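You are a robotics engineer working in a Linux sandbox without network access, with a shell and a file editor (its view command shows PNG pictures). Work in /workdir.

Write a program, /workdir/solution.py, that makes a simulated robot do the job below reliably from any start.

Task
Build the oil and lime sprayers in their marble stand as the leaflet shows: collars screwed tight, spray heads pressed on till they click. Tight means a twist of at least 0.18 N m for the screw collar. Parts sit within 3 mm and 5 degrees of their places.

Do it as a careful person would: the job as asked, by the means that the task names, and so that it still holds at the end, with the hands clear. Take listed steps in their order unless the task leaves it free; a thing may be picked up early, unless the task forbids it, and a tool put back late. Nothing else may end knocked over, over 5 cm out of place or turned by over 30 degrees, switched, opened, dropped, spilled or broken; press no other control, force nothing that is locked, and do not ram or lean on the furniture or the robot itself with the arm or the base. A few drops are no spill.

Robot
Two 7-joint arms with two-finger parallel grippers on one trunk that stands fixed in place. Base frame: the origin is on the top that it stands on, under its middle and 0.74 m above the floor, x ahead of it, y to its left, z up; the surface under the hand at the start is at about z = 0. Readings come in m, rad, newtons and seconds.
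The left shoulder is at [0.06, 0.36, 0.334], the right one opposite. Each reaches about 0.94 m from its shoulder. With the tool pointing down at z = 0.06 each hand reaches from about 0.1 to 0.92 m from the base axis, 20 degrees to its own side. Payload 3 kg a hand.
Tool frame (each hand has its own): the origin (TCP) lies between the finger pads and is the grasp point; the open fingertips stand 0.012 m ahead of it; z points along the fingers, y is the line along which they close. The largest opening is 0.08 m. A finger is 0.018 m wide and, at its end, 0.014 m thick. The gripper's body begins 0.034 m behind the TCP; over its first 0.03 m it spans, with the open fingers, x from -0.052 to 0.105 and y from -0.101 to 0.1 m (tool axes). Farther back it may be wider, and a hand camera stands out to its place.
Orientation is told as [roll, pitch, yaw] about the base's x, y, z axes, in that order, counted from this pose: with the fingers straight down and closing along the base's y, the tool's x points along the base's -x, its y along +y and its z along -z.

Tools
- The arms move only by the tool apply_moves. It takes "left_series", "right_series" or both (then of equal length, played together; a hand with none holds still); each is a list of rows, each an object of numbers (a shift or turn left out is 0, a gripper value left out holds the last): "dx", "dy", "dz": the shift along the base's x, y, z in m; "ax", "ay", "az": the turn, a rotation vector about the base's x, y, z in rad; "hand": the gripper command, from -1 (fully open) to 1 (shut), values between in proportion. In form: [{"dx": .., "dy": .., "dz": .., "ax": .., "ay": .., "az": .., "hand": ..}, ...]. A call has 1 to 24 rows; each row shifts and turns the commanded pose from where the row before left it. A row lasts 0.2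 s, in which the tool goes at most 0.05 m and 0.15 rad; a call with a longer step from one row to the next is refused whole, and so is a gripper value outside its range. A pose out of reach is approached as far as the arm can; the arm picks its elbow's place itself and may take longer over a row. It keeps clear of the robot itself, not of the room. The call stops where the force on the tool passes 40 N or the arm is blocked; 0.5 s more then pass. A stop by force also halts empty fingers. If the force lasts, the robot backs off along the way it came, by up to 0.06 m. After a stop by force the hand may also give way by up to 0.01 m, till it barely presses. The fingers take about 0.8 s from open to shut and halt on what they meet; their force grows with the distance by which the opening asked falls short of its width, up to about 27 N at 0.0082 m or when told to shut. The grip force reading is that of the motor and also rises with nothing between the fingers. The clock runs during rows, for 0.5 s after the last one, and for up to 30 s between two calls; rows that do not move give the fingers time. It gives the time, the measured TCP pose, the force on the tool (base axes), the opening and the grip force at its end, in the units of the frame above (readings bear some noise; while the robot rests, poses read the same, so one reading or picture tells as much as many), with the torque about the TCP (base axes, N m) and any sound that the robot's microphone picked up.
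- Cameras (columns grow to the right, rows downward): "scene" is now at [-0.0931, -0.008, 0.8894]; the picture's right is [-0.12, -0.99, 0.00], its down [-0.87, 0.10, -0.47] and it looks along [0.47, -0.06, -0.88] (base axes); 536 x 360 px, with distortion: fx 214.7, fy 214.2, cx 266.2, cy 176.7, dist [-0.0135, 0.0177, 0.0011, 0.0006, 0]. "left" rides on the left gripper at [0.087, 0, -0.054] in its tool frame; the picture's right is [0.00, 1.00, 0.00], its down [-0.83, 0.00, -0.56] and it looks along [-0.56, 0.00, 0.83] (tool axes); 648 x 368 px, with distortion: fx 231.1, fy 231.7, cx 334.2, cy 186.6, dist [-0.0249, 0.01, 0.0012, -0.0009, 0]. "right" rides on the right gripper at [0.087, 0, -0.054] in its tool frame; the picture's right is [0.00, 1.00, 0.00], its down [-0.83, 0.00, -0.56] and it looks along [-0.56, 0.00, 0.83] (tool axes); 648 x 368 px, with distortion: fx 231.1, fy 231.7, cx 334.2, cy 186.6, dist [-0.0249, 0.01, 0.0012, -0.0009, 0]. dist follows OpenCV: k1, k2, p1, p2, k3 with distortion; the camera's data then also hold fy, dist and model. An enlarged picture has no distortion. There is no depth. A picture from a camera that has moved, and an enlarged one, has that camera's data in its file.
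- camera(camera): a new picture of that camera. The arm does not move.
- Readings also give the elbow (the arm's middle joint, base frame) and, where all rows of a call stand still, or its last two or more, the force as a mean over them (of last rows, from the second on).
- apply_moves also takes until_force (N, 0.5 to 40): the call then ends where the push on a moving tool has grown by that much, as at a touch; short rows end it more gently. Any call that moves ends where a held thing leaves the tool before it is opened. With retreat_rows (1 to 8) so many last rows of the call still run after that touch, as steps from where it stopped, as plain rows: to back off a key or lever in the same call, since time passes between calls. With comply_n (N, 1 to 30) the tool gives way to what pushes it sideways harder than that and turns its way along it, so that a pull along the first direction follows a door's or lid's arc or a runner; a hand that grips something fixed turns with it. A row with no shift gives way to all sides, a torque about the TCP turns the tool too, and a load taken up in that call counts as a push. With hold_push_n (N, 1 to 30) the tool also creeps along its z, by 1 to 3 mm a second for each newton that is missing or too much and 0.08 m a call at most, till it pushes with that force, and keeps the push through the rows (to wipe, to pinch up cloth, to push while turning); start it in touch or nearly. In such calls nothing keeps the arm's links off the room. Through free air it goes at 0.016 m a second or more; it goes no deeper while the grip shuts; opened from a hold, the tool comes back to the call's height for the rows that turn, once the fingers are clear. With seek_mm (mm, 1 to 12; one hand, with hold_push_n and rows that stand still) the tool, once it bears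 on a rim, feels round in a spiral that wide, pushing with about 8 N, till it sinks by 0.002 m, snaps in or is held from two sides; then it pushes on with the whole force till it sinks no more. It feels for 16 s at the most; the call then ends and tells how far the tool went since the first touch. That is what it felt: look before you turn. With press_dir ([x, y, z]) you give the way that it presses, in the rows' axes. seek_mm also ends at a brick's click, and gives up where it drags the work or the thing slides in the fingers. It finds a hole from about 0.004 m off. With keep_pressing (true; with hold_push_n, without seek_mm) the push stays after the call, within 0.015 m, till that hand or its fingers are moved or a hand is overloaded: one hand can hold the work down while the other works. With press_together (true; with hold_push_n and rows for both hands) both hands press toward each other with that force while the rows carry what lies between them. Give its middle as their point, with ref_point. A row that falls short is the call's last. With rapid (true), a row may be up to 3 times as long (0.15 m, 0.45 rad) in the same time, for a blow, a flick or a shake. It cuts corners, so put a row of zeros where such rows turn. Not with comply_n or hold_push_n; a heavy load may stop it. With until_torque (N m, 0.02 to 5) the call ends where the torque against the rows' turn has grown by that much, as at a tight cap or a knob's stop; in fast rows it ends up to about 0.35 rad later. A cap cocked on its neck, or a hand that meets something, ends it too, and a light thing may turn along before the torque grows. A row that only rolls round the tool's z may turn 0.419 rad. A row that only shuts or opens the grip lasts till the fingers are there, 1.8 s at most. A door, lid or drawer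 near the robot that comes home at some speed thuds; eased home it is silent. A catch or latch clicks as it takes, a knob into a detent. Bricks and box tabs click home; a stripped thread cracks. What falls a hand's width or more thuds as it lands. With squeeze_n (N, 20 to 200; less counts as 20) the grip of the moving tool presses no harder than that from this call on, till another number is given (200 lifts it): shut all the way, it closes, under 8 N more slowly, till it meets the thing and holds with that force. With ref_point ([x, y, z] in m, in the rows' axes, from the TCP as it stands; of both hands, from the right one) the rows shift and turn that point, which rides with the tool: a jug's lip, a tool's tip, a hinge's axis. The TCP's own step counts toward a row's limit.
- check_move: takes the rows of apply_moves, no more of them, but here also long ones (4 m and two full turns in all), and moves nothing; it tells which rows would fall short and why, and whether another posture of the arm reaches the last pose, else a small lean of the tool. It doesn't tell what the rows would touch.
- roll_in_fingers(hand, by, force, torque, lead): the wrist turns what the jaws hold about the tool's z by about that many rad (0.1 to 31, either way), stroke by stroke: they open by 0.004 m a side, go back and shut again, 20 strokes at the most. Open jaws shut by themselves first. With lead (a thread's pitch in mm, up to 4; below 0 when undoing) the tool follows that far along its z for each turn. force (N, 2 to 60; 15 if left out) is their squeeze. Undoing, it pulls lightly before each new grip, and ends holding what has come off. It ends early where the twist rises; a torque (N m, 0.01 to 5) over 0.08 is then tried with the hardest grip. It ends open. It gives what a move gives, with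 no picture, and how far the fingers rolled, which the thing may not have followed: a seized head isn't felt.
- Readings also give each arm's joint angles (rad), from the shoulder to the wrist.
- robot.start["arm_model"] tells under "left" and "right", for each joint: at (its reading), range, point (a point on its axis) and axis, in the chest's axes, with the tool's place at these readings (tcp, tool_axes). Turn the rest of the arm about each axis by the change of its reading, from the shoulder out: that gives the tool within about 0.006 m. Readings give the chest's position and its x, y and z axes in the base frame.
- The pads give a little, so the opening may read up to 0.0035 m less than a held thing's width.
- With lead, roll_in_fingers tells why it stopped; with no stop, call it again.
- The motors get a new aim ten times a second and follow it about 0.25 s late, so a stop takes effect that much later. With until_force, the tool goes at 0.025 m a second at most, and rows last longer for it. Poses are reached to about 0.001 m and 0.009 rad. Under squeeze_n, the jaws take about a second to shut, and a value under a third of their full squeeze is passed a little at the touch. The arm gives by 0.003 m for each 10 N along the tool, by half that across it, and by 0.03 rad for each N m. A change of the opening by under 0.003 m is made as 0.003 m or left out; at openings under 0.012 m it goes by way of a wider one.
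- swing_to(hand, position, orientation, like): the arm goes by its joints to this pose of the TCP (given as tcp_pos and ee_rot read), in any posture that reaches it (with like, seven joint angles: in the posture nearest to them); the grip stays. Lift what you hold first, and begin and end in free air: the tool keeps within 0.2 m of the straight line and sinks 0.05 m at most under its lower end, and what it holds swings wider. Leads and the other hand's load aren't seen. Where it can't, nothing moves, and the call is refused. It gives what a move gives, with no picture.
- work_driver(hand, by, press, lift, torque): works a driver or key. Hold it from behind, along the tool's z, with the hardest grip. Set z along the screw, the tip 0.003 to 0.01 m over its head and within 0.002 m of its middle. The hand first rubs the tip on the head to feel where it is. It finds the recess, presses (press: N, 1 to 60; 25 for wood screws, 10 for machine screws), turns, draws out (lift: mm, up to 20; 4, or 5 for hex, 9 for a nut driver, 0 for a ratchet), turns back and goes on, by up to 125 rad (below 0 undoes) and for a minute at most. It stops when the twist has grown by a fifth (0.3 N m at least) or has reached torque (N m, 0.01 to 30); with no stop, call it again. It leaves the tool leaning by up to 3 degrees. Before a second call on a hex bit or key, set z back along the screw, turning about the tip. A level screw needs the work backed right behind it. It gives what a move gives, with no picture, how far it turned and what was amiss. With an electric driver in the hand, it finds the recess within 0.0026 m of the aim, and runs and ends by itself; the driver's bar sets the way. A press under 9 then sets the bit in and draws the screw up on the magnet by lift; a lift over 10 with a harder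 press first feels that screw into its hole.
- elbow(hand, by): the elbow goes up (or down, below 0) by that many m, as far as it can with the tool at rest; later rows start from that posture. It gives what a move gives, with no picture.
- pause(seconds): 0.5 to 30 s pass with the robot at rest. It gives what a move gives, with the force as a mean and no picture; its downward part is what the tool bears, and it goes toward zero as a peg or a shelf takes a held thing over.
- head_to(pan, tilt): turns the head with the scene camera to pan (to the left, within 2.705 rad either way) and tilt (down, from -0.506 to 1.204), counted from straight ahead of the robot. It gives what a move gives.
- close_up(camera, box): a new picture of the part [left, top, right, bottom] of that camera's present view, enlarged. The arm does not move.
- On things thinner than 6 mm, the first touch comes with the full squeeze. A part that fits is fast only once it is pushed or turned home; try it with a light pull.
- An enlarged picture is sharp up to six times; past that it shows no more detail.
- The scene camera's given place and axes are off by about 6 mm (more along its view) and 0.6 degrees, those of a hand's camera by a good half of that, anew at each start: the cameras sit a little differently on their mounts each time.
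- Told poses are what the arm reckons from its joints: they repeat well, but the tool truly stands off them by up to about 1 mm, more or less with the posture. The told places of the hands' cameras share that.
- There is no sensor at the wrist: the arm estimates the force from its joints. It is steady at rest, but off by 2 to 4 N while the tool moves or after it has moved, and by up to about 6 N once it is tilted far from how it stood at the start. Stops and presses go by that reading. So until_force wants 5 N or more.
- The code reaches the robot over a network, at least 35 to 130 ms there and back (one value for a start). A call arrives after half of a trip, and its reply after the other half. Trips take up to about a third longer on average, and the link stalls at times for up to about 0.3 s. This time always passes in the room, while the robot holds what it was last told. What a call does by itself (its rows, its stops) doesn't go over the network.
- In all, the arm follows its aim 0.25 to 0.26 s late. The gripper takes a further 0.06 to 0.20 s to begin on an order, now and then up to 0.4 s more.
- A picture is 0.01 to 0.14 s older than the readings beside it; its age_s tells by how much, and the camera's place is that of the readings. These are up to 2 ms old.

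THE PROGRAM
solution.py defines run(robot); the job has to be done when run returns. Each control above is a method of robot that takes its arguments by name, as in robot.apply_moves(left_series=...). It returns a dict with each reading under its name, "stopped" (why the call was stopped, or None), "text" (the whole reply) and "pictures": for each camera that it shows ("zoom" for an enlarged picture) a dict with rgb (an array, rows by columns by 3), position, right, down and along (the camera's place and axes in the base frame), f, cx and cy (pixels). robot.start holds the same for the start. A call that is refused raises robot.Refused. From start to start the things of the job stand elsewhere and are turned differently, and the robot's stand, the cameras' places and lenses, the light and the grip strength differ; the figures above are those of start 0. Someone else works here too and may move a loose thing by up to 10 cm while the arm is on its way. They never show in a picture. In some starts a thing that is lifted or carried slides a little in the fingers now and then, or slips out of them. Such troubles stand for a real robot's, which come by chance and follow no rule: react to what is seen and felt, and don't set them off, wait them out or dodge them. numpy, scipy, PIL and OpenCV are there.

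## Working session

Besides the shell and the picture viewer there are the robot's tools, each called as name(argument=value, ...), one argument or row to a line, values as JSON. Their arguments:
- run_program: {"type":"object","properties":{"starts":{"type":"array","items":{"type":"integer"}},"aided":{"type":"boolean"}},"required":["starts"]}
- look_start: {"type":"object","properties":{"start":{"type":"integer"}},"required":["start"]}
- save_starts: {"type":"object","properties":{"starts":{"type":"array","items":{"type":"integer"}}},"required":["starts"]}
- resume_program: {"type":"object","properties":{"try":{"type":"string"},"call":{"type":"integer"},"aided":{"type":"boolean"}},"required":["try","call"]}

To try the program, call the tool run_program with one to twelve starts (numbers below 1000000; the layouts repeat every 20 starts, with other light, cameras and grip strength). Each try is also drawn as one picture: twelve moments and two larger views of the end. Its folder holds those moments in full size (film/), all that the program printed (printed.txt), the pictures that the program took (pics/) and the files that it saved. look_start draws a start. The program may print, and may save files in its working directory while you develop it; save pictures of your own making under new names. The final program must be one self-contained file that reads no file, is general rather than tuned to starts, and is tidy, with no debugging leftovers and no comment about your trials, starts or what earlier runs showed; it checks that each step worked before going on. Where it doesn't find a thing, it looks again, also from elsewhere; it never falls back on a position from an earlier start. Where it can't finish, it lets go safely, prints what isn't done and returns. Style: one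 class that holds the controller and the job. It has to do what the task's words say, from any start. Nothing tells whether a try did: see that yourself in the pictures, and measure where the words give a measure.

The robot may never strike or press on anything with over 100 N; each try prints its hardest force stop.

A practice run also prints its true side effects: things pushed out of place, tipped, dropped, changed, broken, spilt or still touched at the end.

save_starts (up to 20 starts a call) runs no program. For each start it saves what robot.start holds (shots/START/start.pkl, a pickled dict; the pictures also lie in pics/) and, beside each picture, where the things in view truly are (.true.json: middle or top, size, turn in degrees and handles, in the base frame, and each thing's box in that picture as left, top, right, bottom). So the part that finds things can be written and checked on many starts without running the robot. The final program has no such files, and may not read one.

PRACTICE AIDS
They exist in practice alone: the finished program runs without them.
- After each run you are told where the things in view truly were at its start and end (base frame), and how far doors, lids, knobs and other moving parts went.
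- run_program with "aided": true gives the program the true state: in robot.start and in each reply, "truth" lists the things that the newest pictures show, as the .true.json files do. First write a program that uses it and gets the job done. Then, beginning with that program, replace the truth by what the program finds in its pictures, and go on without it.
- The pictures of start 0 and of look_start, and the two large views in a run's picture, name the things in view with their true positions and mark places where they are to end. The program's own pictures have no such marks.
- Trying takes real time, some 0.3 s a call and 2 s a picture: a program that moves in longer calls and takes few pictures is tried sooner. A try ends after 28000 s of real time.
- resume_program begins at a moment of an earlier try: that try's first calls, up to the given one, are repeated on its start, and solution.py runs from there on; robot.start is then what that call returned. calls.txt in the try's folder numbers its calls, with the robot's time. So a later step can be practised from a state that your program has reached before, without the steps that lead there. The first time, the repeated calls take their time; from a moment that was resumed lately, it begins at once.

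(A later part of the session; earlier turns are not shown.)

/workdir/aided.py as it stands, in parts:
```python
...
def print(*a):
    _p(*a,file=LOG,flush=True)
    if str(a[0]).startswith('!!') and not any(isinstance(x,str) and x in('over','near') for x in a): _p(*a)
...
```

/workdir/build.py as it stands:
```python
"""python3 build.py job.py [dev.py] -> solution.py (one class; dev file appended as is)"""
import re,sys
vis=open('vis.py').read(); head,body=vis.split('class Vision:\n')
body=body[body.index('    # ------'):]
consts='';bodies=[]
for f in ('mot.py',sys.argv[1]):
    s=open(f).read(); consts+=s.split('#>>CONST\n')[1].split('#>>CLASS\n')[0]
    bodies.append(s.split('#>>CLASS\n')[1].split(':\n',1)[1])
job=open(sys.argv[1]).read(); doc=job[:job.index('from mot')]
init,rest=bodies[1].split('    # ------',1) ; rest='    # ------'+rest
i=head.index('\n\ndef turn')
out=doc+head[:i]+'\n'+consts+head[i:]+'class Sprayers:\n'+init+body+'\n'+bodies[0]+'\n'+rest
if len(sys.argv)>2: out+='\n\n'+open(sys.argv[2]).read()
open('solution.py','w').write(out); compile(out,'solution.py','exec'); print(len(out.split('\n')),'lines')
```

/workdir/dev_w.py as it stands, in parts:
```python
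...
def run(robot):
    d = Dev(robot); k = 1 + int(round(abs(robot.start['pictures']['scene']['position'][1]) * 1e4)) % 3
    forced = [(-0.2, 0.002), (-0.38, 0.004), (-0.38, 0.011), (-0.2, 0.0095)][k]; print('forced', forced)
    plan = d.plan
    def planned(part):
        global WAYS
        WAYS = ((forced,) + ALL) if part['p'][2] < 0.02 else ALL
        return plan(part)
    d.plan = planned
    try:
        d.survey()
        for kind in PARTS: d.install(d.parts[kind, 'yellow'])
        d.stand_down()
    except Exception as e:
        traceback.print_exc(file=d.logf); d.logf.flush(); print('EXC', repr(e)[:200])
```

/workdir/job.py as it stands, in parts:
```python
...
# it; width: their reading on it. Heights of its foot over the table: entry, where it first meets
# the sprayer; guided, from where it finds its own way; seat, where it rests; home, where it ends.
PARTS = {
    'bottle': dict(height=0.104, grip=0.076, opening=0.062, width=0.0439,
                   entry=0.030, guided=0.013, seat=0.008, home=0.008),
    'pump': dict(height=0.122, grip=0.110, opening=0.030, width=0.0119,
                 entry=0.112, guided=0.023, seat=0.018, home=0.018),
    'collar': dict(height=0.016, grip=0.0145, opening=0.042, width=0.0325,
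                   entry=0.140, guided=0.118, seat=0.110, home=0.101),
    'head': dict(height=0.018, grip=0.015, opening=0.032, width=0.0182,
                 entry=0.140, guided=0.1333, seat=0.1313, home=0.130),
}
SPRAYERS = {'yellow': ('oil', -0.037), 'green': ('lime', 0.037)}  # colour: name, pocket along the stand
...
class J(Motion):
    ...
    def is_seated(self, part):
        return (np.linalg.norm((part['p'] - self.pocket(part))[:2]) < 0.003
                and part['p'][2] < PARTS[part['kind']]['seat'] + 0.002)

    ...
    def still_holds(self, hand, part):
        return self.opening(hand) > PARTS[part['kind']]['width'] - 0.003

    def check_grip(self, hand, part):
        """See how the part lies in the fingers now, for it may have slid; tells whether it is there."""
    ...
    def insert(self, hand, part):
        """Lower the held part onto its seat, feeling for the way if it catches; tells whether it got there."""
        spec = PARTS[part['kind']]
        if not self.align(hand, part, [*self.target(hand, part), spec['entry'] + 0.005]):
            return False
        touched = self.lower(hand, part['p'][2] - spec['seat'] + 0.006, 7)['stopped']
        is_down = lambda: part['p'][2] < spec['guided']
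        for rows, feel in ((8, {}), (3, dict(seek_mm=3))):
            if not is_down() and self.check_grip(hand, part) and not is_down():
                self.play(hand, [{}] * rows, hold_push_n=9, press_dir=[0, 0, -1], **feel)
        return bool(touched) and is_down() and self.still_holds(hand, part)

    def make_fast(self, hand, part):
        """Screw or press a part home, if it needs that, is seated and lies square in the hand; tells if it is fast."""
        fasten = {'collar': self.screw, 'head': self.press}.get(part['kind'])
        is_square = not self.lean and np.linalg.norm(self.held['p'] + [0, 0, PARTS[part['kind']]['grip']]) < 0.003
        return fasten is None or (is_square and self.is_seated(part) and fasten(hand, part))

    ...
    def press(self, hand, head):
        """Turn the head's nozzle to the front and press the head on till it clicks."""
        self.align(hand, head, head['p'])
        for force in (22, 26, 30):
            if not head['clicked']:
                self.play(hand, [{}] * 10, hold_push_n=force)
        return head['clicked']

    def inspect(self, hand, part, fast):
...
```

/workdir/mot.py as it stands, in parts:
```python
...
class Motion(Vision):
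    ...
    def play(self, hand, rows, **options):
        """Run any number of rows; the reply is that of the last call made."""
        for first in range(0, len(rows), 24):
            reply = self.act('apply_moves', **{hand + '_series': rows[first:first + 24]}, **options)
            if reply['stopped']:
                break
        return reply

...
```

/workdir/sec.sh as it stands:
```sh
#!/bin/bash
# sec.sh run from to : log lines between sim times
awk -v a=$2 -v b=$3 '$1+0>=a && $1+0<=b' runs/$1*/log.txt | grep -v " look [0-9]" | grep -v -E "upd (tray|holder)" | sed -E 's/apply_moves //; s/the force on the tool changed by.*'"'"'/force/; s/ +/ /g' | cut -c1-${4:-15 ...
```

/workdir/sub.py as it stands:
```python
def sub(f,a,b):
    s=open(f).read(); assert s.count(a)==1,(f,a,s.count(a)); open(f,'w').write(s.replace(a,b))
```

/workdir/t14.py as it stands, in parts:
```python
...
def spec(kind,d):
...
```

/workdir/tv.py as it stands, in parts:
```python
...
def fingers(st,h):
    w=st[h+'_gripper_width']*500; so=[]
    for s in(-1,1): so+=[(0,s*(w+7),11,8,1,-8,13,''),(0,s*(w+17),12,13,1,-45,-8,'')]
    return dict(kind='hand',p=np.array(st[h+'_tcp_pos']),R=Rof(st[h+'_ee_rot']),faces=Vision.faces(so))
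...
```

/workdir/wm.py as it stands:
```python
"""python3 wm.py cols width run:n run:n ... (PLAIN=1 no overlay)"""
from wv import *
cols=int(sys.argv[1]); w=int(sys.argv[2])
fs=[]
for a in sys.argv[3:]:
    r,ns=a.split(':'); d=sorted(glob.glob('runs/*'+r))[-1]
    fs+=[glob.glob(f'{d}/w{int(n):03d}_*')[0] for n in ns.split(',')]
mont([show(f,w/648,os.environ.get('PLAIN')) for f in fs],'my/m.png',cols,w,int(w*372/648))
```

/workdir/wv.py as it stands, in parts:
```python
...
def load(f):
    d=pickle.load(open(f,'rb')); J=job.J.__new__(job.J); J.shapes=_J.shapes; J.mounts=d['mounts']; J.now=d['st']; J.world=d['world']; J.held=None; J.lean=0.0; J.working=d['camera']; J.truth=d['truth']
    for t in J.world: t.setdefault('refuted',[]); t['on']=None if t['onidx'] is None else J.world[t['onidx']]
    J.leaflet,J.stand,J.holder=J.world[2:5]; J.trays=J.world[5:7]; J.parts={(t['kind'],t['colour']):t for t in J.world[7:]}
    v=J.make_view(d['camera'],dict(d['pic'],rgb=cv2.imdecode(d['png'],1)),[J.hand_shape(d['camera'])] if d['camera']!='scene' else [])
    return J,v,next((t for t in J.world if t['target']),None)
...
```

View /workdir/my/m.png

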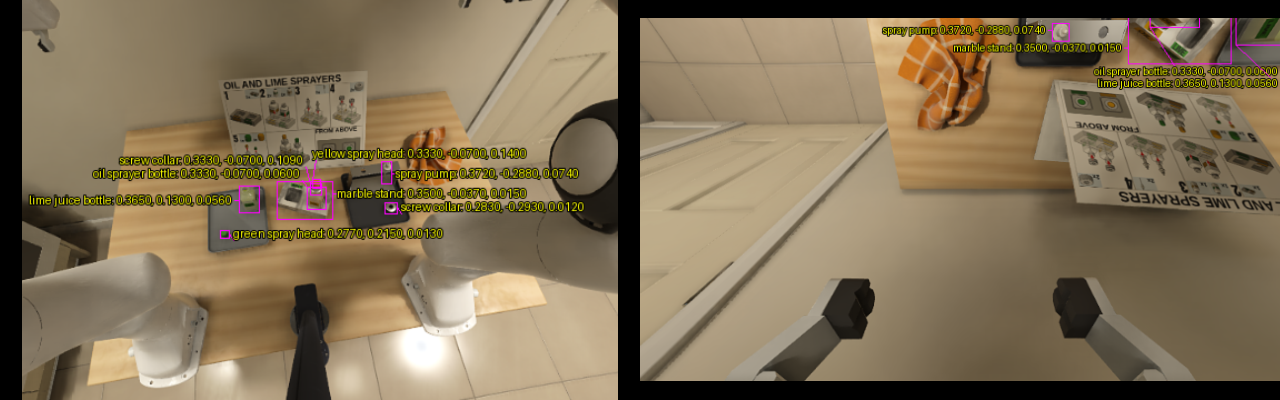

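```bash
cd /workdir && for f in runs/0{27,29,30,31,32}_*/log.txt; do awk -v f=${f:5:11} '/==== head/{if(s)printf "%s | ",s; s=f" "$4":"; h=1} h&&/snap/{s=s ($0~/stopped/?" snap+stop":" snap") "(" $NF} h&&/ press /{s=s" P"$NF} END{if(s)print s}' $f; done | sed 's/\]//g' | cut -c1-150 | head -60; grep -c snap runs/03*/log.txt | awk -F: '{print $2}' | tr '\n' ' '
```

```text
027_start48 yellow: snap(21.7 P130.3 | 027_start48 green: snap(21.5 P128.2
027_start49 yellow: snap+stop(0.6 P131.1 | 027_start49 green: snap(21.3 P130.5
027_start51 yellow: snap(20.8 P129.9 | 027_start51 green: snap(22.2 P130.5
027_start52 yellow: snap(21.3 P127.4 | 027_start52 green: snap(23.8 P128.2
027_start53 yellow: snap(20.7 P129.9 | 027_start53 green: snap(21.6 P130.1
027_start54 yellow: snap(23.6 P | 027_start54 green: snap(21.4 P128.6
029_start44 yellow: snap(21.7 P129.2 | 029_start44 green: snap(21.2 P128.8
029_start47 yellow: snap(23.1 P130.1 | 029_start47 green: snap(20.6 P129.9
029_start50 yellow: snap+stop(-1.4 P130.4 | 029_start50 green: snap+stop(-0.4 P130.6
029_start55 yellow:
029_start56 yellow: snap(23.3 P128.6 | 029_start56 green: snap(21.8 P128.3
029_start57 yellow: snap(20.9 P | 029_start57 green: snap+stop(-0.2 P131.1
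029_start58 yellow: snap( P | 029_start58 green: snap(21.1 P128.2
029_start59 yellow: snap(20.3 P130.2 | 029_start59 green: snap+stop(-2.4 P130.9
030_start60 yellow: snap(21.8 P130.3 | 030_start60 green: snap(21.7 P130.2
030_start61 yellow: snap(20.4 P | 030_start61 green: snap(20.6 P
030_start62 yellow: snap(23.7 P127.2 | 030_start62 green: snap(21.9 P127.9
030_start63 yellow: snap(21.1 P130.4 | 030_start63 green: snap(23.9 P130.5
030_start65 yellow: snap( P130.4 | 030_start65 green: snap( P
030_start66 yellow: snap(22.2 P130.3 | 030_start66 green: snap(20.5 P130.1
030_start67 yellow: snap(20.9 P130.2 | 030_start67 green: snap(20.1 P130.1
030_start68 yellow: snap(21.9 P130.2 | 030_start68 green: snap(21.1 P129.8
030_start69 yellow: snap(22.2 P128.7 | 030_start69 green: snap( P129.6
030_start71 yellow: snap(20.4 P130.5 | 030_start71 green: snap(23.6 P130.4
031_start60 yellow: snap( P128.4
031_start62 yellow: snap(22.3 P127.3
031_start63 yellow: snap(22.5 P128.7
031_start66 yellow: snap(23.8 P128.9
031_start68 yellow: snap(22.2 P128.8
031_start71 yellow: snap(21.3 P128.7 P130.1
032_start61 yellow: snap(0.6 P131.3
032_start62 yellow: snap(23.8 P128.1
032_start65 yellow: snap(20.4 P127.5
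032_start66 yellow: snap(0.6 P131.3
032_start67 yellow: snap(-0.6 P131.3
032_start70 yellow: snap(20.4 P129.9
032_start71 yellow: snap( P130.2
2 2 2 2 0 2 2 2 2 2 0 2 1 1 1 1 1 1 1 1 1 1 1 1 1 
```

```bash
cd /workdir && cat > t31.py <<'EOF'
import glob,pickle,sys
for d in sorted(sum((glob.glob('runs/'+a) for a in sys.argv[1:]),[])):
    out=d[5:]
    for f in sorted(glob.glob(d+'/w*_inspectC_head.pkl')):
        for u in pickle.load(open(f,'rb'))['truth']:
            if u['name'].endswith('head') and u['centre'][2]>0.1: out+=' | %s %s %s %s t%s'%(f.split('/')[-1][1:4],u['name'][0],u['centre'][2],u['foot_top_z'],u['tilt'])
    print(out)
EOF
python3 t31.py 027_start49 '029_start5[079]' '032_*' 030_start60
python3 - <<'EOF'
from sub import sub
sub('job.py','''        for force in (22, 26, 30):
            if not head['clicked']:
                self.play(hand, [{}] * 10, hold_push_n=force)
        return head['clicked']
''','''        for force in (25, 28, 30):
            self.play(hand, [{}] * 12, hold_push_n=force)
            if head['clicked']:
                return True
        return False
''')
sub('dev_w.py',"k = 1 + int(round(abs(robot.start['pictures']['scene']['position'][1]) * 1e4)) % 3","k = 2")
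EOF
python3 build.py job.py dev_w.py
```

```text
027_start49 | 065 y 0.139 [0.13, 0.148] t0 | 075 y 0.139 [0.13, 0.148] t0 | 075 g 0.139 [0.13, 0.148] t0
029_start50 | 065 y 0.139 [0.13, 0.148] t0 | 075 y 0.139 [0.13, 0.148] t0 | 075 g 0.139 [0.13, 0.148] t0
029_start57 | 069 y 0.139 [0.13, 0.148] t0 | 081 y 0.139 [0.13, 0.148] t0 | 081 g 0.139 [0.13, 0.148] t0
029_start59 | 072 y 0.139 [0.13, 0.148] t0 | 089 y 0.139 [0.13, 0.148] t0 | 089 g 0.139 [0.13, 0.148] t0
030_start60 | 069 y 0.139 [0.13, 0.148] t0 | 081 y 0.139 [0.13, 0.148] t0 | 081 g 0.139 [0.13, 0.148] t0
032_start61 | 053 y 0.14 [0.131, 0.149] t0 | 058 y 0.14 [0.131, 0.149] t0
032_start62 | 047 y 0.14 [0.131, 0.149] t0 | 052 y 0.139 [0.13, 0.148] t0
032_start65 | 051 y 0.14 [0.131, 0.149] t0 | 056 y 0.139 [0.13, 0.148] t0
032_start66 | 047 y 0.14 [0.131, 0.149] t0 | 052 y 0.14 [0.131, 0.149] t0
032_start67 | 052 y 0.14 [0.131, 0.149] t0 | 057 y 0.14 [0.131, 0.149] t0
032_start70 | 051 y 0.14 [0.131, 0.149] t0 | 056 y 0.139 [0.13, 0.148] t0
032_start71 | 048 y 0.14 [0.131, 0.149] t0 | 053 y 0.139 [0.13, 0.148] t0
1234 lines
```

run_program(
  starts=[61,66,67,65],
  aided=true,
)

```text
start 61: the program ran to its end; ended at 334 s after 225 calls; force stops 0; side effects: none; picture: runs/033_start61/film.png
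truly, at the start (base frame, m): marble stand middle [0.288, -0.035, 0.015], turned -14.0 degrees; oil sprayer bottle middle [0.365, 0.27, 0.056], turned -90.0 degrees; spray pump middle [0.357, -0.166, 0.074], turned -87.0 degrees; lime juice bottle middle [0.365, 0.18, 0.056], turned -90.0 degrees; spray pump middle [0.36, -0.238, 0.074], turned -87.0 degrees; screw collar middle [0.267, -0.166, 0.012], turned -87.0 degrees; yellow spray head middle [0.277, 0.185, 0.013], turned -90.0 degrees; screw collar middle [0.27, -0.246, 0.012], turned -87.0 degrees; green spray head middle [0.277, 0.265, 0.013], turned -90.0 degrees; sprayer leaflet middle [0.57, -0.005, 0.133], turned -81.0 degrees; orange napkin middle [0.464, -0.425, 0.019], its own corners [[0.526, -0.39, 0.018], [0.559, -0.511, 0.021], [0.444, -0.545, 0.001], [0.387, -0.32, 0.001]], 38% lying open; pump holder middle [0.358, -0.202, 0.056], turned -87.0 degrees; grey tray middle [0.325, 0.225, 0.007], turned -90.0 degrees; black tray middle [0.313, -0.204, 0.007], turned -87.0 degrees
truly, at the end (base frame, m): marble stand middle [0.288, -0.035, 0.015], turned -14.0 degrees; oil sprayer bottle middle [0.253, -0.026, 0.06], turned -104.0 degrees; spray pump middle [0.253, -0.026, 0.079], turned -101.0 degrees; lime juice bottle middle [0.365, 0.18, 0.056], turned -90.0 degrees; spray pump middle [0.36, -0.238, 0.074], turned -87.0 degrees; screw collar middle [0.254, -0.027, 0.123], turned -106.0 degrees; screw collar middle [0.27, -0.246, 0.012], turned -87.0 degrees; green spray head middle [0.277, 0.265, 0.013], turned -90.0 degrees; pump holder middle [0.358, -0.202, 0.056], turned -87.0 degrees; black tray middle [0.313, -0.204, 0.007], turned -87.0 degrees; grey tray middle [0.325, 0.225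, 0.007], turned -90.0 degrees; sprayer leaflet middle [0.57, -0.005, 0.133], turned -81.0 degrees
forced (-0.38, 0.011)
182 collar make_fast; 201 collar inspect; EXC RuntimeError('could not take hold of the collar')

start 66: the program ran to its end; ended at 354 s after 207 calls; force stops 0; side effects: none; picture: runs/033_start66/film.png
truly, at the start (base frame, m): marble stand middle [0.345, 0.11, 0.015], turned -14.0 degrees; oil sprayer bottle middle [0.365, 0.32, 0.056], turned -90.0 degrees; spray pump middle [0.371, -0.116, 0.074], turned -89.0 degrees; lime juice bottle middle [0.365, 0.23, 0.056], turned -90.0 degrees; spray pump middle [0.373, -0.188, 0.074], turned -89.0 degrees; screw collar middle [0.281, -0.114, 0.012], turned -89.0 degrees; yellow spray head middle [0.277, 0.235, 0.013], turned -90.0 degrees; screw collar middle [0.283, -0.194, 0.012], turned -89.0 degrees; green spray head middle [0.277, 0.315, 0.013], turned -90.0 degrees; sprayer leaflet middle [0.563, 0.118, 0.133], turned -86.0 degrees; grey tray middle [0.325, 0.275, 0.007], turned -90.0 degrees; pump holder middle [0.372, -0.152, 0.056], turned -89.0 degrees; black tray middle [0.327, -0.153, 0.007], turned -89.0 degrees; orange napkin middle [0.464, -0.375, 0.019], its own corners [[0.526, -0.34, 0.018], [0.559, -0.461, 0.021], [0.444, -0.495, 0.001], [0.387, -0.27, 0.001]], 38% lying open
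truly, at the end (base frame, m): marble stand middle [0.342, 0.106, 0.015], turned -23.0 degrees; oil sprayer bottle middle [0.308, 0.12, 0.06], turned -111.0 degrees; spray pump middle [0.307, 0.12, 0.079], turned -109.0 degrees; lime juice bottle middle [0.365, 0.23, 0.056], turned -90.0 degrees; spray pump middle [0.373, -0.188, 0.074], turned -89.0 degrees; screw collar middle [0.281, -0.114, 0.012], turned -89.0 degrees; yellow spray head middle [0.307, 0.12, 0.139], turned -23.0 degrees; screw collar middle [0.308, 0.12, 0.109], turned -109.0 degrees; green spray head middle [0.277, 0.315, 0.013], turned -90.0 degrees
forced (-0.38, 0.011)
173 collar make_fast; 177 collar inspect; 320 head make_fast; 324 head inspect;

start 67: the program ran to its end; ended at 355 s after 213 calls; force stops 0; side effects: none; picture: runs/033_start67/film.png
truly, at the start (base frame, m): marble stand middle [0.343, -0.035, 0.015], turned 77.0 degrees; oil sprayer bottle middle [0.365, 0.22, 0.056], turned -90.0 degrees; spray pump middle [0.372, -0.216, 0.074], turned -89.0 degrees; lime juice bottle middle [0.365, 0.13, 0.056], turned -90.0 degrees; spray pump middle [0.372, -0.288, 0.074], turned -89.0 degrees; screw collar middle [0.282, -0.213, 0.012], turned -89.0 degrees; yellow spray head middle [0.277, 0.135, 0.013], turned -90.0 degrees; screw collar middle [0.283, -0.293, 0.012], turned -89.0 degrees; green spray head middle [0.277, 0.215, 0.013], turned -90.0 degrees; sprayer leaflet middle [0.564, -0.048, 0.133], turned -94.0 degrees; grey tray middle [0.325, 0.175, 0.007], turned -90.0 degrees; pump holder middle [0.372, -0.252, 0.056], turned -89.0 degrees; orange napkin middle [0.464, -0.475, 0.019], its own corners [[0.527, -0.44, 0.018], [0.559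, -0.561, 0.021], [0.444, -0.595, 0.001], [0.387, -0.37, 0.001]], 38% lying open; black tray middle [0.327, -0.252, 0.007], turned -89.0 degrees
truly, at the end (base frame, m): marble stand middle [0.351, -0.036, 0.015], turned 65.0 degrees; oil sprayer bottle middle [0.335, -0.069, 0.06], turned -25.0 degrees; spray pump middle [0.334, -0.07, 0.079], turned -23.0 degrees; lime juice bottle middle [0.365, 0.13, 0.056], turned -90.0 degrees; spray pump middle [0.372, -0.288, 0.074], turned -89.0 degrees; screw collar middle [0.335, -0.069, 0.109], turned -116.0 degrees; yellow spray head middle [0.334, -0.07, 0.139], turned 65.0 degrees; screw collar middle [0.283, -0.293, 0.012], turned -89.0 degrees; green spray head middle [0.277, 0.215, 0.013], turned -90.0 degrees
forced (-0.38, 0.011)
179 collar make_fast; 183 collar inspect; 320 head make_fast; 324 head inspect;

start 65: the program ran to its end; ended at 345 s after 199 calls; force stops 0; side effects: none; picture: runs/033_start65/film.png
truly, at the start (base frame, m): marble stand middle [0.287, -0.013, 0.015], turned 91.0 degrees; oil sprayer bottle middle [0.365, 0.261, 0.056], turned -87.0 degrees; spray pump middle [0.37, -0.169, 0.074], turned -90.0 degrees; lime juice bottle middle [0.369, 0.171, 0.056], turned -87.0 degrees; spray pump middle [0.37, -0.241, 0.074], turned -90.0 degrees; screw collar middle [0.28, -0.165, 0.012], turned -90.0 degrees; yellow spray head middle [0.281, 0.172, 0.013], turned -87.0 degrees; screw collar middle [0.28, -0.245, 0.012], turned -90.0 degrees; green spray head middle [0.277, 0.252, 0.013], turned -87.0 degrees; orange napkin middle [0.464, -0.425, 0.019], its own corners [[0.526, -0.39, 0.018], [0.559, -0.511, 0.021], [0.444, -0.545, 0.001], [0.387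, -0.32, 0.001]], 38% lying open; pump holder middle [0.37, -0.205, 0.056], turned -90.0 degrees; sprayer leaflet middle [0.561, -0.001, 0.133], turned -89.0 degrees; black tray middle [0.325, -0.205, 0.007], turned -90.0 degrees
truly, at the end (base frame, m): marble stand middle [0.287, -0.013, 0.015], turned 90.0 degrees; oil sprayer bottle middle [0.287, -0.049, 0.06], turned 1.0 degrees; spray pump middle [0.287, -0.05, 0.079], turned -179.0 degrees; lime juice bottle middle [0.369, 0.171, 0.056], turned -87.0 degrees; spray pump middle [0.37, -0.241, 0.074], turned -90.0 degrees; screw collar middle [0.28, -0.165, 0.012], turned -90.0 degrees; yellow spray head middle [0.287, -0.05, 0.139], turned 91.0 degrees; screw collar middle [0.287, -0.049, 0.109], turned -102.0 degrees; green spray head middle [0.277, 0.252, 0.013], turned -87.0 degrees
forced (-0.38, 0.011)
164 collar make_fast; 168 collar inspect; 310 head make_fast; 314 head inspect;
```

```bash
cd /workdir && ./sec.sh 033_start61 160 250 170 | grep -v "upd bottle\|upd head\|plan \|upd stand" | head -40; for s in 65 66 67; do grep -E "snap|press" runs/033_start$s/log.txt | cut -c1-100; done; grep "look 0" runs/033_start61/log.txt | sed -n 30,40p | tr -s ' ' | tr '\n' ';'
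```

```text
 161.6 upd collar/y at [ 266.2 -167.2 4. ] 0deg m0.83 ERR [-0.8 -1.2 -0. ] 
 166.1 grasp held [ -9.4 0.1 -23.5] w 32.9
 169.1 check_grip True collar/y at [ 265.5 -167.6 170.5] -0deg m0.69 ERR [-1.5 -0.6 0.5] held [-10.4 -0.9 -22.7] w 32.9
 171.7 check_grip True collar/y at [250.5 -27.4 170.3] -19deg m0.71 ERR [-1.5 -0.4 0.3] TILT 1 held [ -9.7 -0.9 -23. ] w 32.9
 171.7 carry True 
 176.4 upd pump/y at [254. -27.3 18. ] -14deg m0.59 ERR [ 1. -1.3 0. ] 
 182.4 msg ['stopped in row 15 (left hand): force] F [ 0.5 -0.2 2.1]
 182.4 insert True foot [253.9 -28.3 114.9]
 182.4 !! make_fast False 
 200.7 upd collar/y at [253.4 -27.4 115.6] -19deg m0.51 ERR [-0.6 -0.4 4.6] TILT 15
 200.7 !! inspect False collar/y at [253.4 -27.4 115.6] -19deg m0.51 ERR [-0.6 -0.4 4.6] TILT 15
 212.3 park left 1.00 0.01
 216.8 look_round True 
 222.4 park left 1.04 0.03
 228.3 NOT LOCATED collar/y at [253.4 -27.9 115.6] -19deg m0.51 ERR [-0.6 -0.9 4.6] TILT 15 (0.004, 0.05)
 234.7 park left 1.21 0.04
 239.2 look_round True 
 244.8 park left 1.02 0.06
 330.9   msg apply_moves ['heard: snap'] F [-4.2 -4.8 25.3]
 330.9  press True foot [287.5 -49.6 127.3]
 341.5   msg apply_moves ['heard: snap'] F [-1.7 -5.2 24. ]
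 341.5  press True foot [308.4 123.  130.1]
 342.8   msg apply_moves ['heard: snap'] F [-3.2 -5.3 23.4]
 342.8  press True foot [335.5 -68.1 130. ]
 171.7 look 030_carry_collar; 171.7 look 031_check_gripC_collar; 176.4 look 032_target_collar; 186.5 look 033_inspect_collar; 186.5 look 034_inspectC_collar; 196.4 look 035_inspect_collar; 196.4 look 036_inspectC_collar; 200.7 look 037_inspect_collar; 200.7 look 038_inspectC_collar; 216.8 look 039_look_round_collar; 228.3 look 040_graspC_collar;
```

```bash
cd /workdir && PLAIN=1 python3 wm.py 3 520 033_start61:32,34,38
```

```text
(no output)
```

View /workdir/my/m.png

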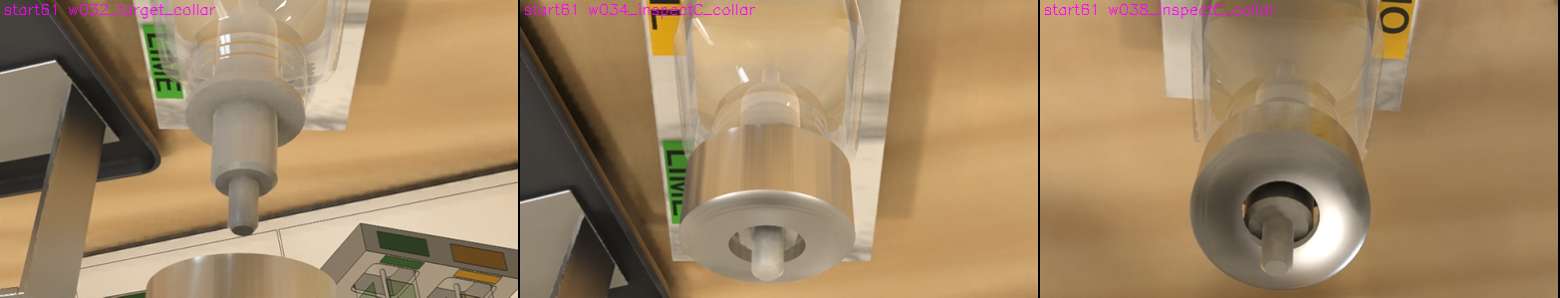

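```bash
cd /workdir && python3 - <<'EOF'
from sub import sub
sub('job.py','''# the sprayer; guided, from where it finds its own way; seat, where it rests; home, where it ends.
PARTS = {
    'bottle': dict(height=0.104, grip=0.076, opening=0.062, width=0.0439,
                   entry=0.030, guided=0.013, seat=0.008, home=0.008),
    'pump': dict(height=0.122, grip=0.110, opening=0.030, width=0.0119,
                 entry=0.112, guided=0.023, seat=0.018, home=0.018),
    'collar': dict(height=0.016, grip=0.0145, opening=0.042, width=0.0325,
                   entry=0.140, guided=0.118, seat=0.110, home=0.101),
    'head': dict(height=0.018, grip=0.015, opening=0.032, width=0.0182,
                 entry=0.140, guided=0.1333, seat=0.1313, home=0.130),
}''','''# the sprayer; seat, where it rests in it; home, where it ends.
PARTS = {
    'bottle': dict(height=0.104, grip=0.076, opening=0.062, width=0.0439, entry=0.030, seat=0.008, home=0.008),
    'pump': dict(height=0.122, grip=0.110, opening=0.030, width=0.0119, entry=0.112, seat=0.018, home=0.018),
    'collar': dict(height=0.016, grip=0.0145, opening=0.042, width=0.0325, entry=0.140, seat=0.110, home=0.101),
    'head': dict(height=0.018, grip=0.015, opening=0.032, width=0.0182, entry=0.140, seat=0.1313, home=0.130),
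}''')
sub('job.py','''        is_down = lambda: part['p'][2] < spec['guided']
        for rows, feel in ((8, {}), (3, dict(seek_mm=3))):
            if not is_down() and self.check_grip(hand, part) and not is_down():
                self.play(hand, [{}] * rows, hold_push_n=9, press_dir=[0, 0, -1], **feel)
        return bool(touched) and is_down() and self.still_holds(hand, part)
''','''        if not self.is_down(hand, part) and self.still_holds(hand, part):
            self.play(hand, [{}] * 3, hold_push_n=10, seek_mm=3, press_dir=[0, 0, -1])
        return bool(touched) and self.is_down(hand, part)

    def is_down(self, hand, part):
        """Whether the held part is as low as its seat, if need be after a look for a slide in the fingers."""
        limit = PARTS[part['kind']]['seat'] + 0.002
        if part['p'][2] > limit:
            self.check_grip(hand, part)
        return self.still_holds(hand, part) and part['p'][2] < limit
''')
sub('job.py','''        """Screw or press a part home, if it needs that, is seated and lies square in the hand; tells if it is fast."""''','''        """Screw or press the seated part home, if it needs that and lies square in the hand; tells whether it is fast."""''')
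sub('job.py',"return fasten is None or (is_square and self.is_seated(part) and fasten(hand, part))","return fasten is None or (is_square and fasten(hand, part))")
EOF
awk '$2+0>322 && $2+0<328' runs/032_start67/calls.txt
cat > solution.py <<'EOF'
def run(robot):
    def show(tag, r):
        t = robot.camera(camera='right')['truth']
        print(tag, [l for l in r['text'].split('\n') if 'heard' in l or 'stopped' in l], r['right_tcp_pos'], r['right_contact_force'], [u['foot_top_z'] for u in t if u['name'].startswith('yellow')])
    show('wait', robot.pause(seconds=1))
    show('shut', robot.apply_moves(right_series=[{'hand': 1}]))
    for f in (8, 14, 25):
        show(f, robot.apply_moves(right_series=[{}] * 12, hold_push_n=f, press_dir=[0, 0, -1]))
    show('up', robot.apply_moves(right_series=[{'dz': 0.004}, {}]))
    show('open', robot.apply_moves(right_series=[{'hand': 0}]))
EOF
```

```text
191 322.6 s apply_moves
192 324.6 s apply_moves
193 325.6 s apply_moves
194 326.7 s apply_moves
195 327.9 s apply_moves
196 327.9 s close_up
```

resume_program(
  try="032_start67",
  call=193,
  aided=true,
)

```text
start 67: the program ran to its end; ended at 340 s after 14 calls; force stops 0; side effects: none; picture: runs/034_start67/film.png
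truly, at the start (base frame, m): marble stand middle [0.343, -0.035, 0.015], turned 77.0 degrees; oil sprayer bottle middle [0.365, 0.22, 0.056], turned -90.0 degrees; spray pump middle [0.372, -0.216, 0.074], turned -89.0 degrees; lime juice bottle middle [0.365, 0.13, 0.056], turned -90.0 degrees; spray pump middle [0.372, -0.288, 0.074], turned -89.0 degrees; screw collar middle [0.282, -0.213, 0.012], turned -89.0 degrees; yellow spray head middle [0.277, 0.135, 0.013], turned -90.0 degrees; screw collar middle [0.283, -0.293, 0.012], turned -89.0 degrees; green spray head middle [0.277, 0.215, 0.013], turned -90.0 degrees; sprayer leaflet middle [0.564, -0.048, 0.133], turned -94.0 degrees; grey tray middle [0.325, 0.175, 0.007], turned -90.0 degrees; pump holder middle [0.372, -0.252, 0.056], turned -89.0 degrees; orange napkin middle [0.464, -0.475, 0.019], its own corners [[0.527, -0.44, 0.018], [0.559, -0.561, 0.021], [0.444, -0.595, 0.001], [0.387, -0.37, 0.001]], 38% lying open; black tray middle [0.327, -0.252, 0.007], turned -89.0 degrees
truly, at the end (base frame, m): marble stand middle [0.35, -0.037, 0.015], turned 65.0 degrees; oil sprayer bottle middle [0.334, -0.07, 0.06], turned -115.0 degrees; spray pump middle [0.333, -0.07, 0.079], turned -20.0 degrees; lime juice bottle middle [0.365, 0.13, 0.056], turned -90.0 degrees; spray pump middle [0.372, -0.288, 0.074], turned -89.0 degrees; screw collar middle [0.334, -0.07, 0.109], turned -116.0 degrees; yellow spray head middle [0.333, -0.07, 0.14], turned 65.0 degrees; screw collar middle [0.283, -0.293, 0.012], turned -89.0 degrees; green spray head middle [0.277, 0.215, 0.013], turned -90.0 degrees; pump holder middle [0.372, -0.252, 0.056], turned -89.0 degrees; sprayer leaflet middle [0.564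, -0.048, 0.133], turned -94.0 degrees; black tray middle [0.327, -0.252, 0.007], turned -89.0 degrees; grey tray middle [0.325, 0.175, 0.007], turned -90.0 degrees
wait [] [0.3322, -0.0689, 0.1562] [-0.9, -1.0, -0.8] [[0.131, 0.149]]
shut [] [0.3316, -0.0687, 0.1562] [-0.7, -1.7, -1.2] [[0.131, 0.15]]
8 [] [0.332, -0.0684, 0.1561] [-1.9, 1.1, 6.0] [[0.131, 0.149]]
14 [] [0.3323, -0.0688, 0.1562] [-3.1, 0.0, 16.7] [[0.131, 0.149]]
25 [] [0.3326, -0.0686, 0.1561] [-4.4, -2.2, 24.4] [[0.131, 0.149]]
up [] [0.3323, -0.0687, 0.1561] [-0.8, 0.4, 12.4] [[0.131, 0.149]]
open [] [0.3322, -0.0687, 0.1561] [0.1, -2.0, 0.1] [[0.131, 0.149]]
```

```bash
cd /workdir && cat > solution.py <<'EOF'
def run(robot):
    def show(tag, r):
        t = robot.camera(camera='right')['truth']
        print(tag, [l[:60] for l in r['text'].split('\n') if 'heard' in l or 'stopped' in l], r['right_tcp_pos'][2], r['right_contact_force'][2], [(u['name'][:7], u['foot_top_z'][0]) for u in t if u['name'].startswith(('yellow', 'oil'))])
    show('shut', robot.apply_moves(right_series=[{'hand': 1}]))
    for k in range(3):
        show('up', robot.apply_moves(right_series=[{'dz': 0.002}, {}, {}]))
    show('down', robot.apply_moves(right_series=[{'dz': -0.002}] * 3))
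    show('open', robot.apply_moves(right_series=[{'hand': 0}]))
EOF
```

```text
(no output)
```

resume_program(
  try="032_start67",
  call=193,
  aided=true,
)

```text
start 67: the program ran to its end; ended at 332 s after 12 calls; force stops 0; side effects: none; picture: runs/035_start67/film.png
truly, at the start (base frame, m): marble stand middle [0.343, -0.035, 0.015], turned 77.0 degrees; oil sprayer bottle middle [0.365, 0.22, 0.056], turned -90.0 degrees; spray pump middle [0.372, -0.216, 0.074], turned -89.0 degrees; lime juice bottle middle [0.365, 0.13, 0.056], turned -90.0 degrees; spray pump middle [0.372, -0.288, 0.074], turned -89.0 degrees; screw collar middle [0.282, -0.213, 0.012], turned -89.0 degrees; yellow spray head middle [0.277, 0.135, 0.013], turned -90.0 degrees; screw collar middle [0.283, -0.293, 0.012], turned -89.0 degrees; green spray head middle [0.277, 0.215, 0.013], turned -90.0 degrees; sprayer leaflet middle [0.564, -0.048, 0.133], turned -94.0 degrees; grey tray middle [0.325, 0.175, 0.007], turned -90.0 degrees; pump holder middle [0.372, -0.252, 0.056], turned -89.0 degrees; orange napkin middle [0.464, -0.475, 0.019], its own corners [[0.527, -0.44, 0.018], [0.559, -0.561, 0.021], [0.444, -0.595, 0.001], [0.387, -0.37, 0.001]], 38% lying open; black tray middle [0.327, -0.252, 0.007], turned -89.0 degrees
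truly, at the end (base frame, m): marble stand middle [0.35, -0.037, 0.015], turned 65.0 degrees; oil sprayer bottle middle [0.333, -0.07, 0.06], turned -115.0 degrees; spray pump middle [0.333, -0.07, 0.079], turned -20.0 degrees; lime juice bottle middle [0.365, 0.13, 0.056], turned -90.0 degrees; spray pump middle [0.372, -0.288, 0.074], turned -89.0 degrees; screw collar middle [0.333, -0.07, 0.109], turned -116.0 degrees; yellow spray head middle [0.333, -0.07, 0.14], turned 65.0 degrees; screw collar middle [0.283, -0.293, 0.012], turned -89.0 degrees; green spray head middle [0.277, 0.215, 0.013], turned -90.0 degrees; pump holder middle [0.372, -0.252, 0.056], turned -89.0 degrees; sprayer leaflet middle [0.564, -0.048, 0.133], turned -94.0 degrees; black tray middle [0.327, -0.252, 0.007], turned -89.0 degrees; grey tray middle [0.325, 0.175, 0.007], turned -90.0 degrees
shut [] 0.1563 0.6 [('oil spr', 0.008), ('yellow ', 0.131)]
up [] 0.1575 -2.2 [('oil spr', 0.009), ('yellow ', 0.133)]
up [] 0.1597 -3.6 [('oil spr', 0.011), ('yellow ', 0.135)]
up [] 0.1606 -2.0 [('oil spr', 0.013), ('yellow ', 0.136)]
down [] 0.1563 -1.0 [('oil spr', 0.008), ('yellow ', 0.131)]
open [] 0.1563 -1.7 [('oil spr', 0.008), ('yellow ', 0.131)]
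```

```bash
cd /workdir && python3 build.py job.py dev.py
```

```text
1219 lines
```

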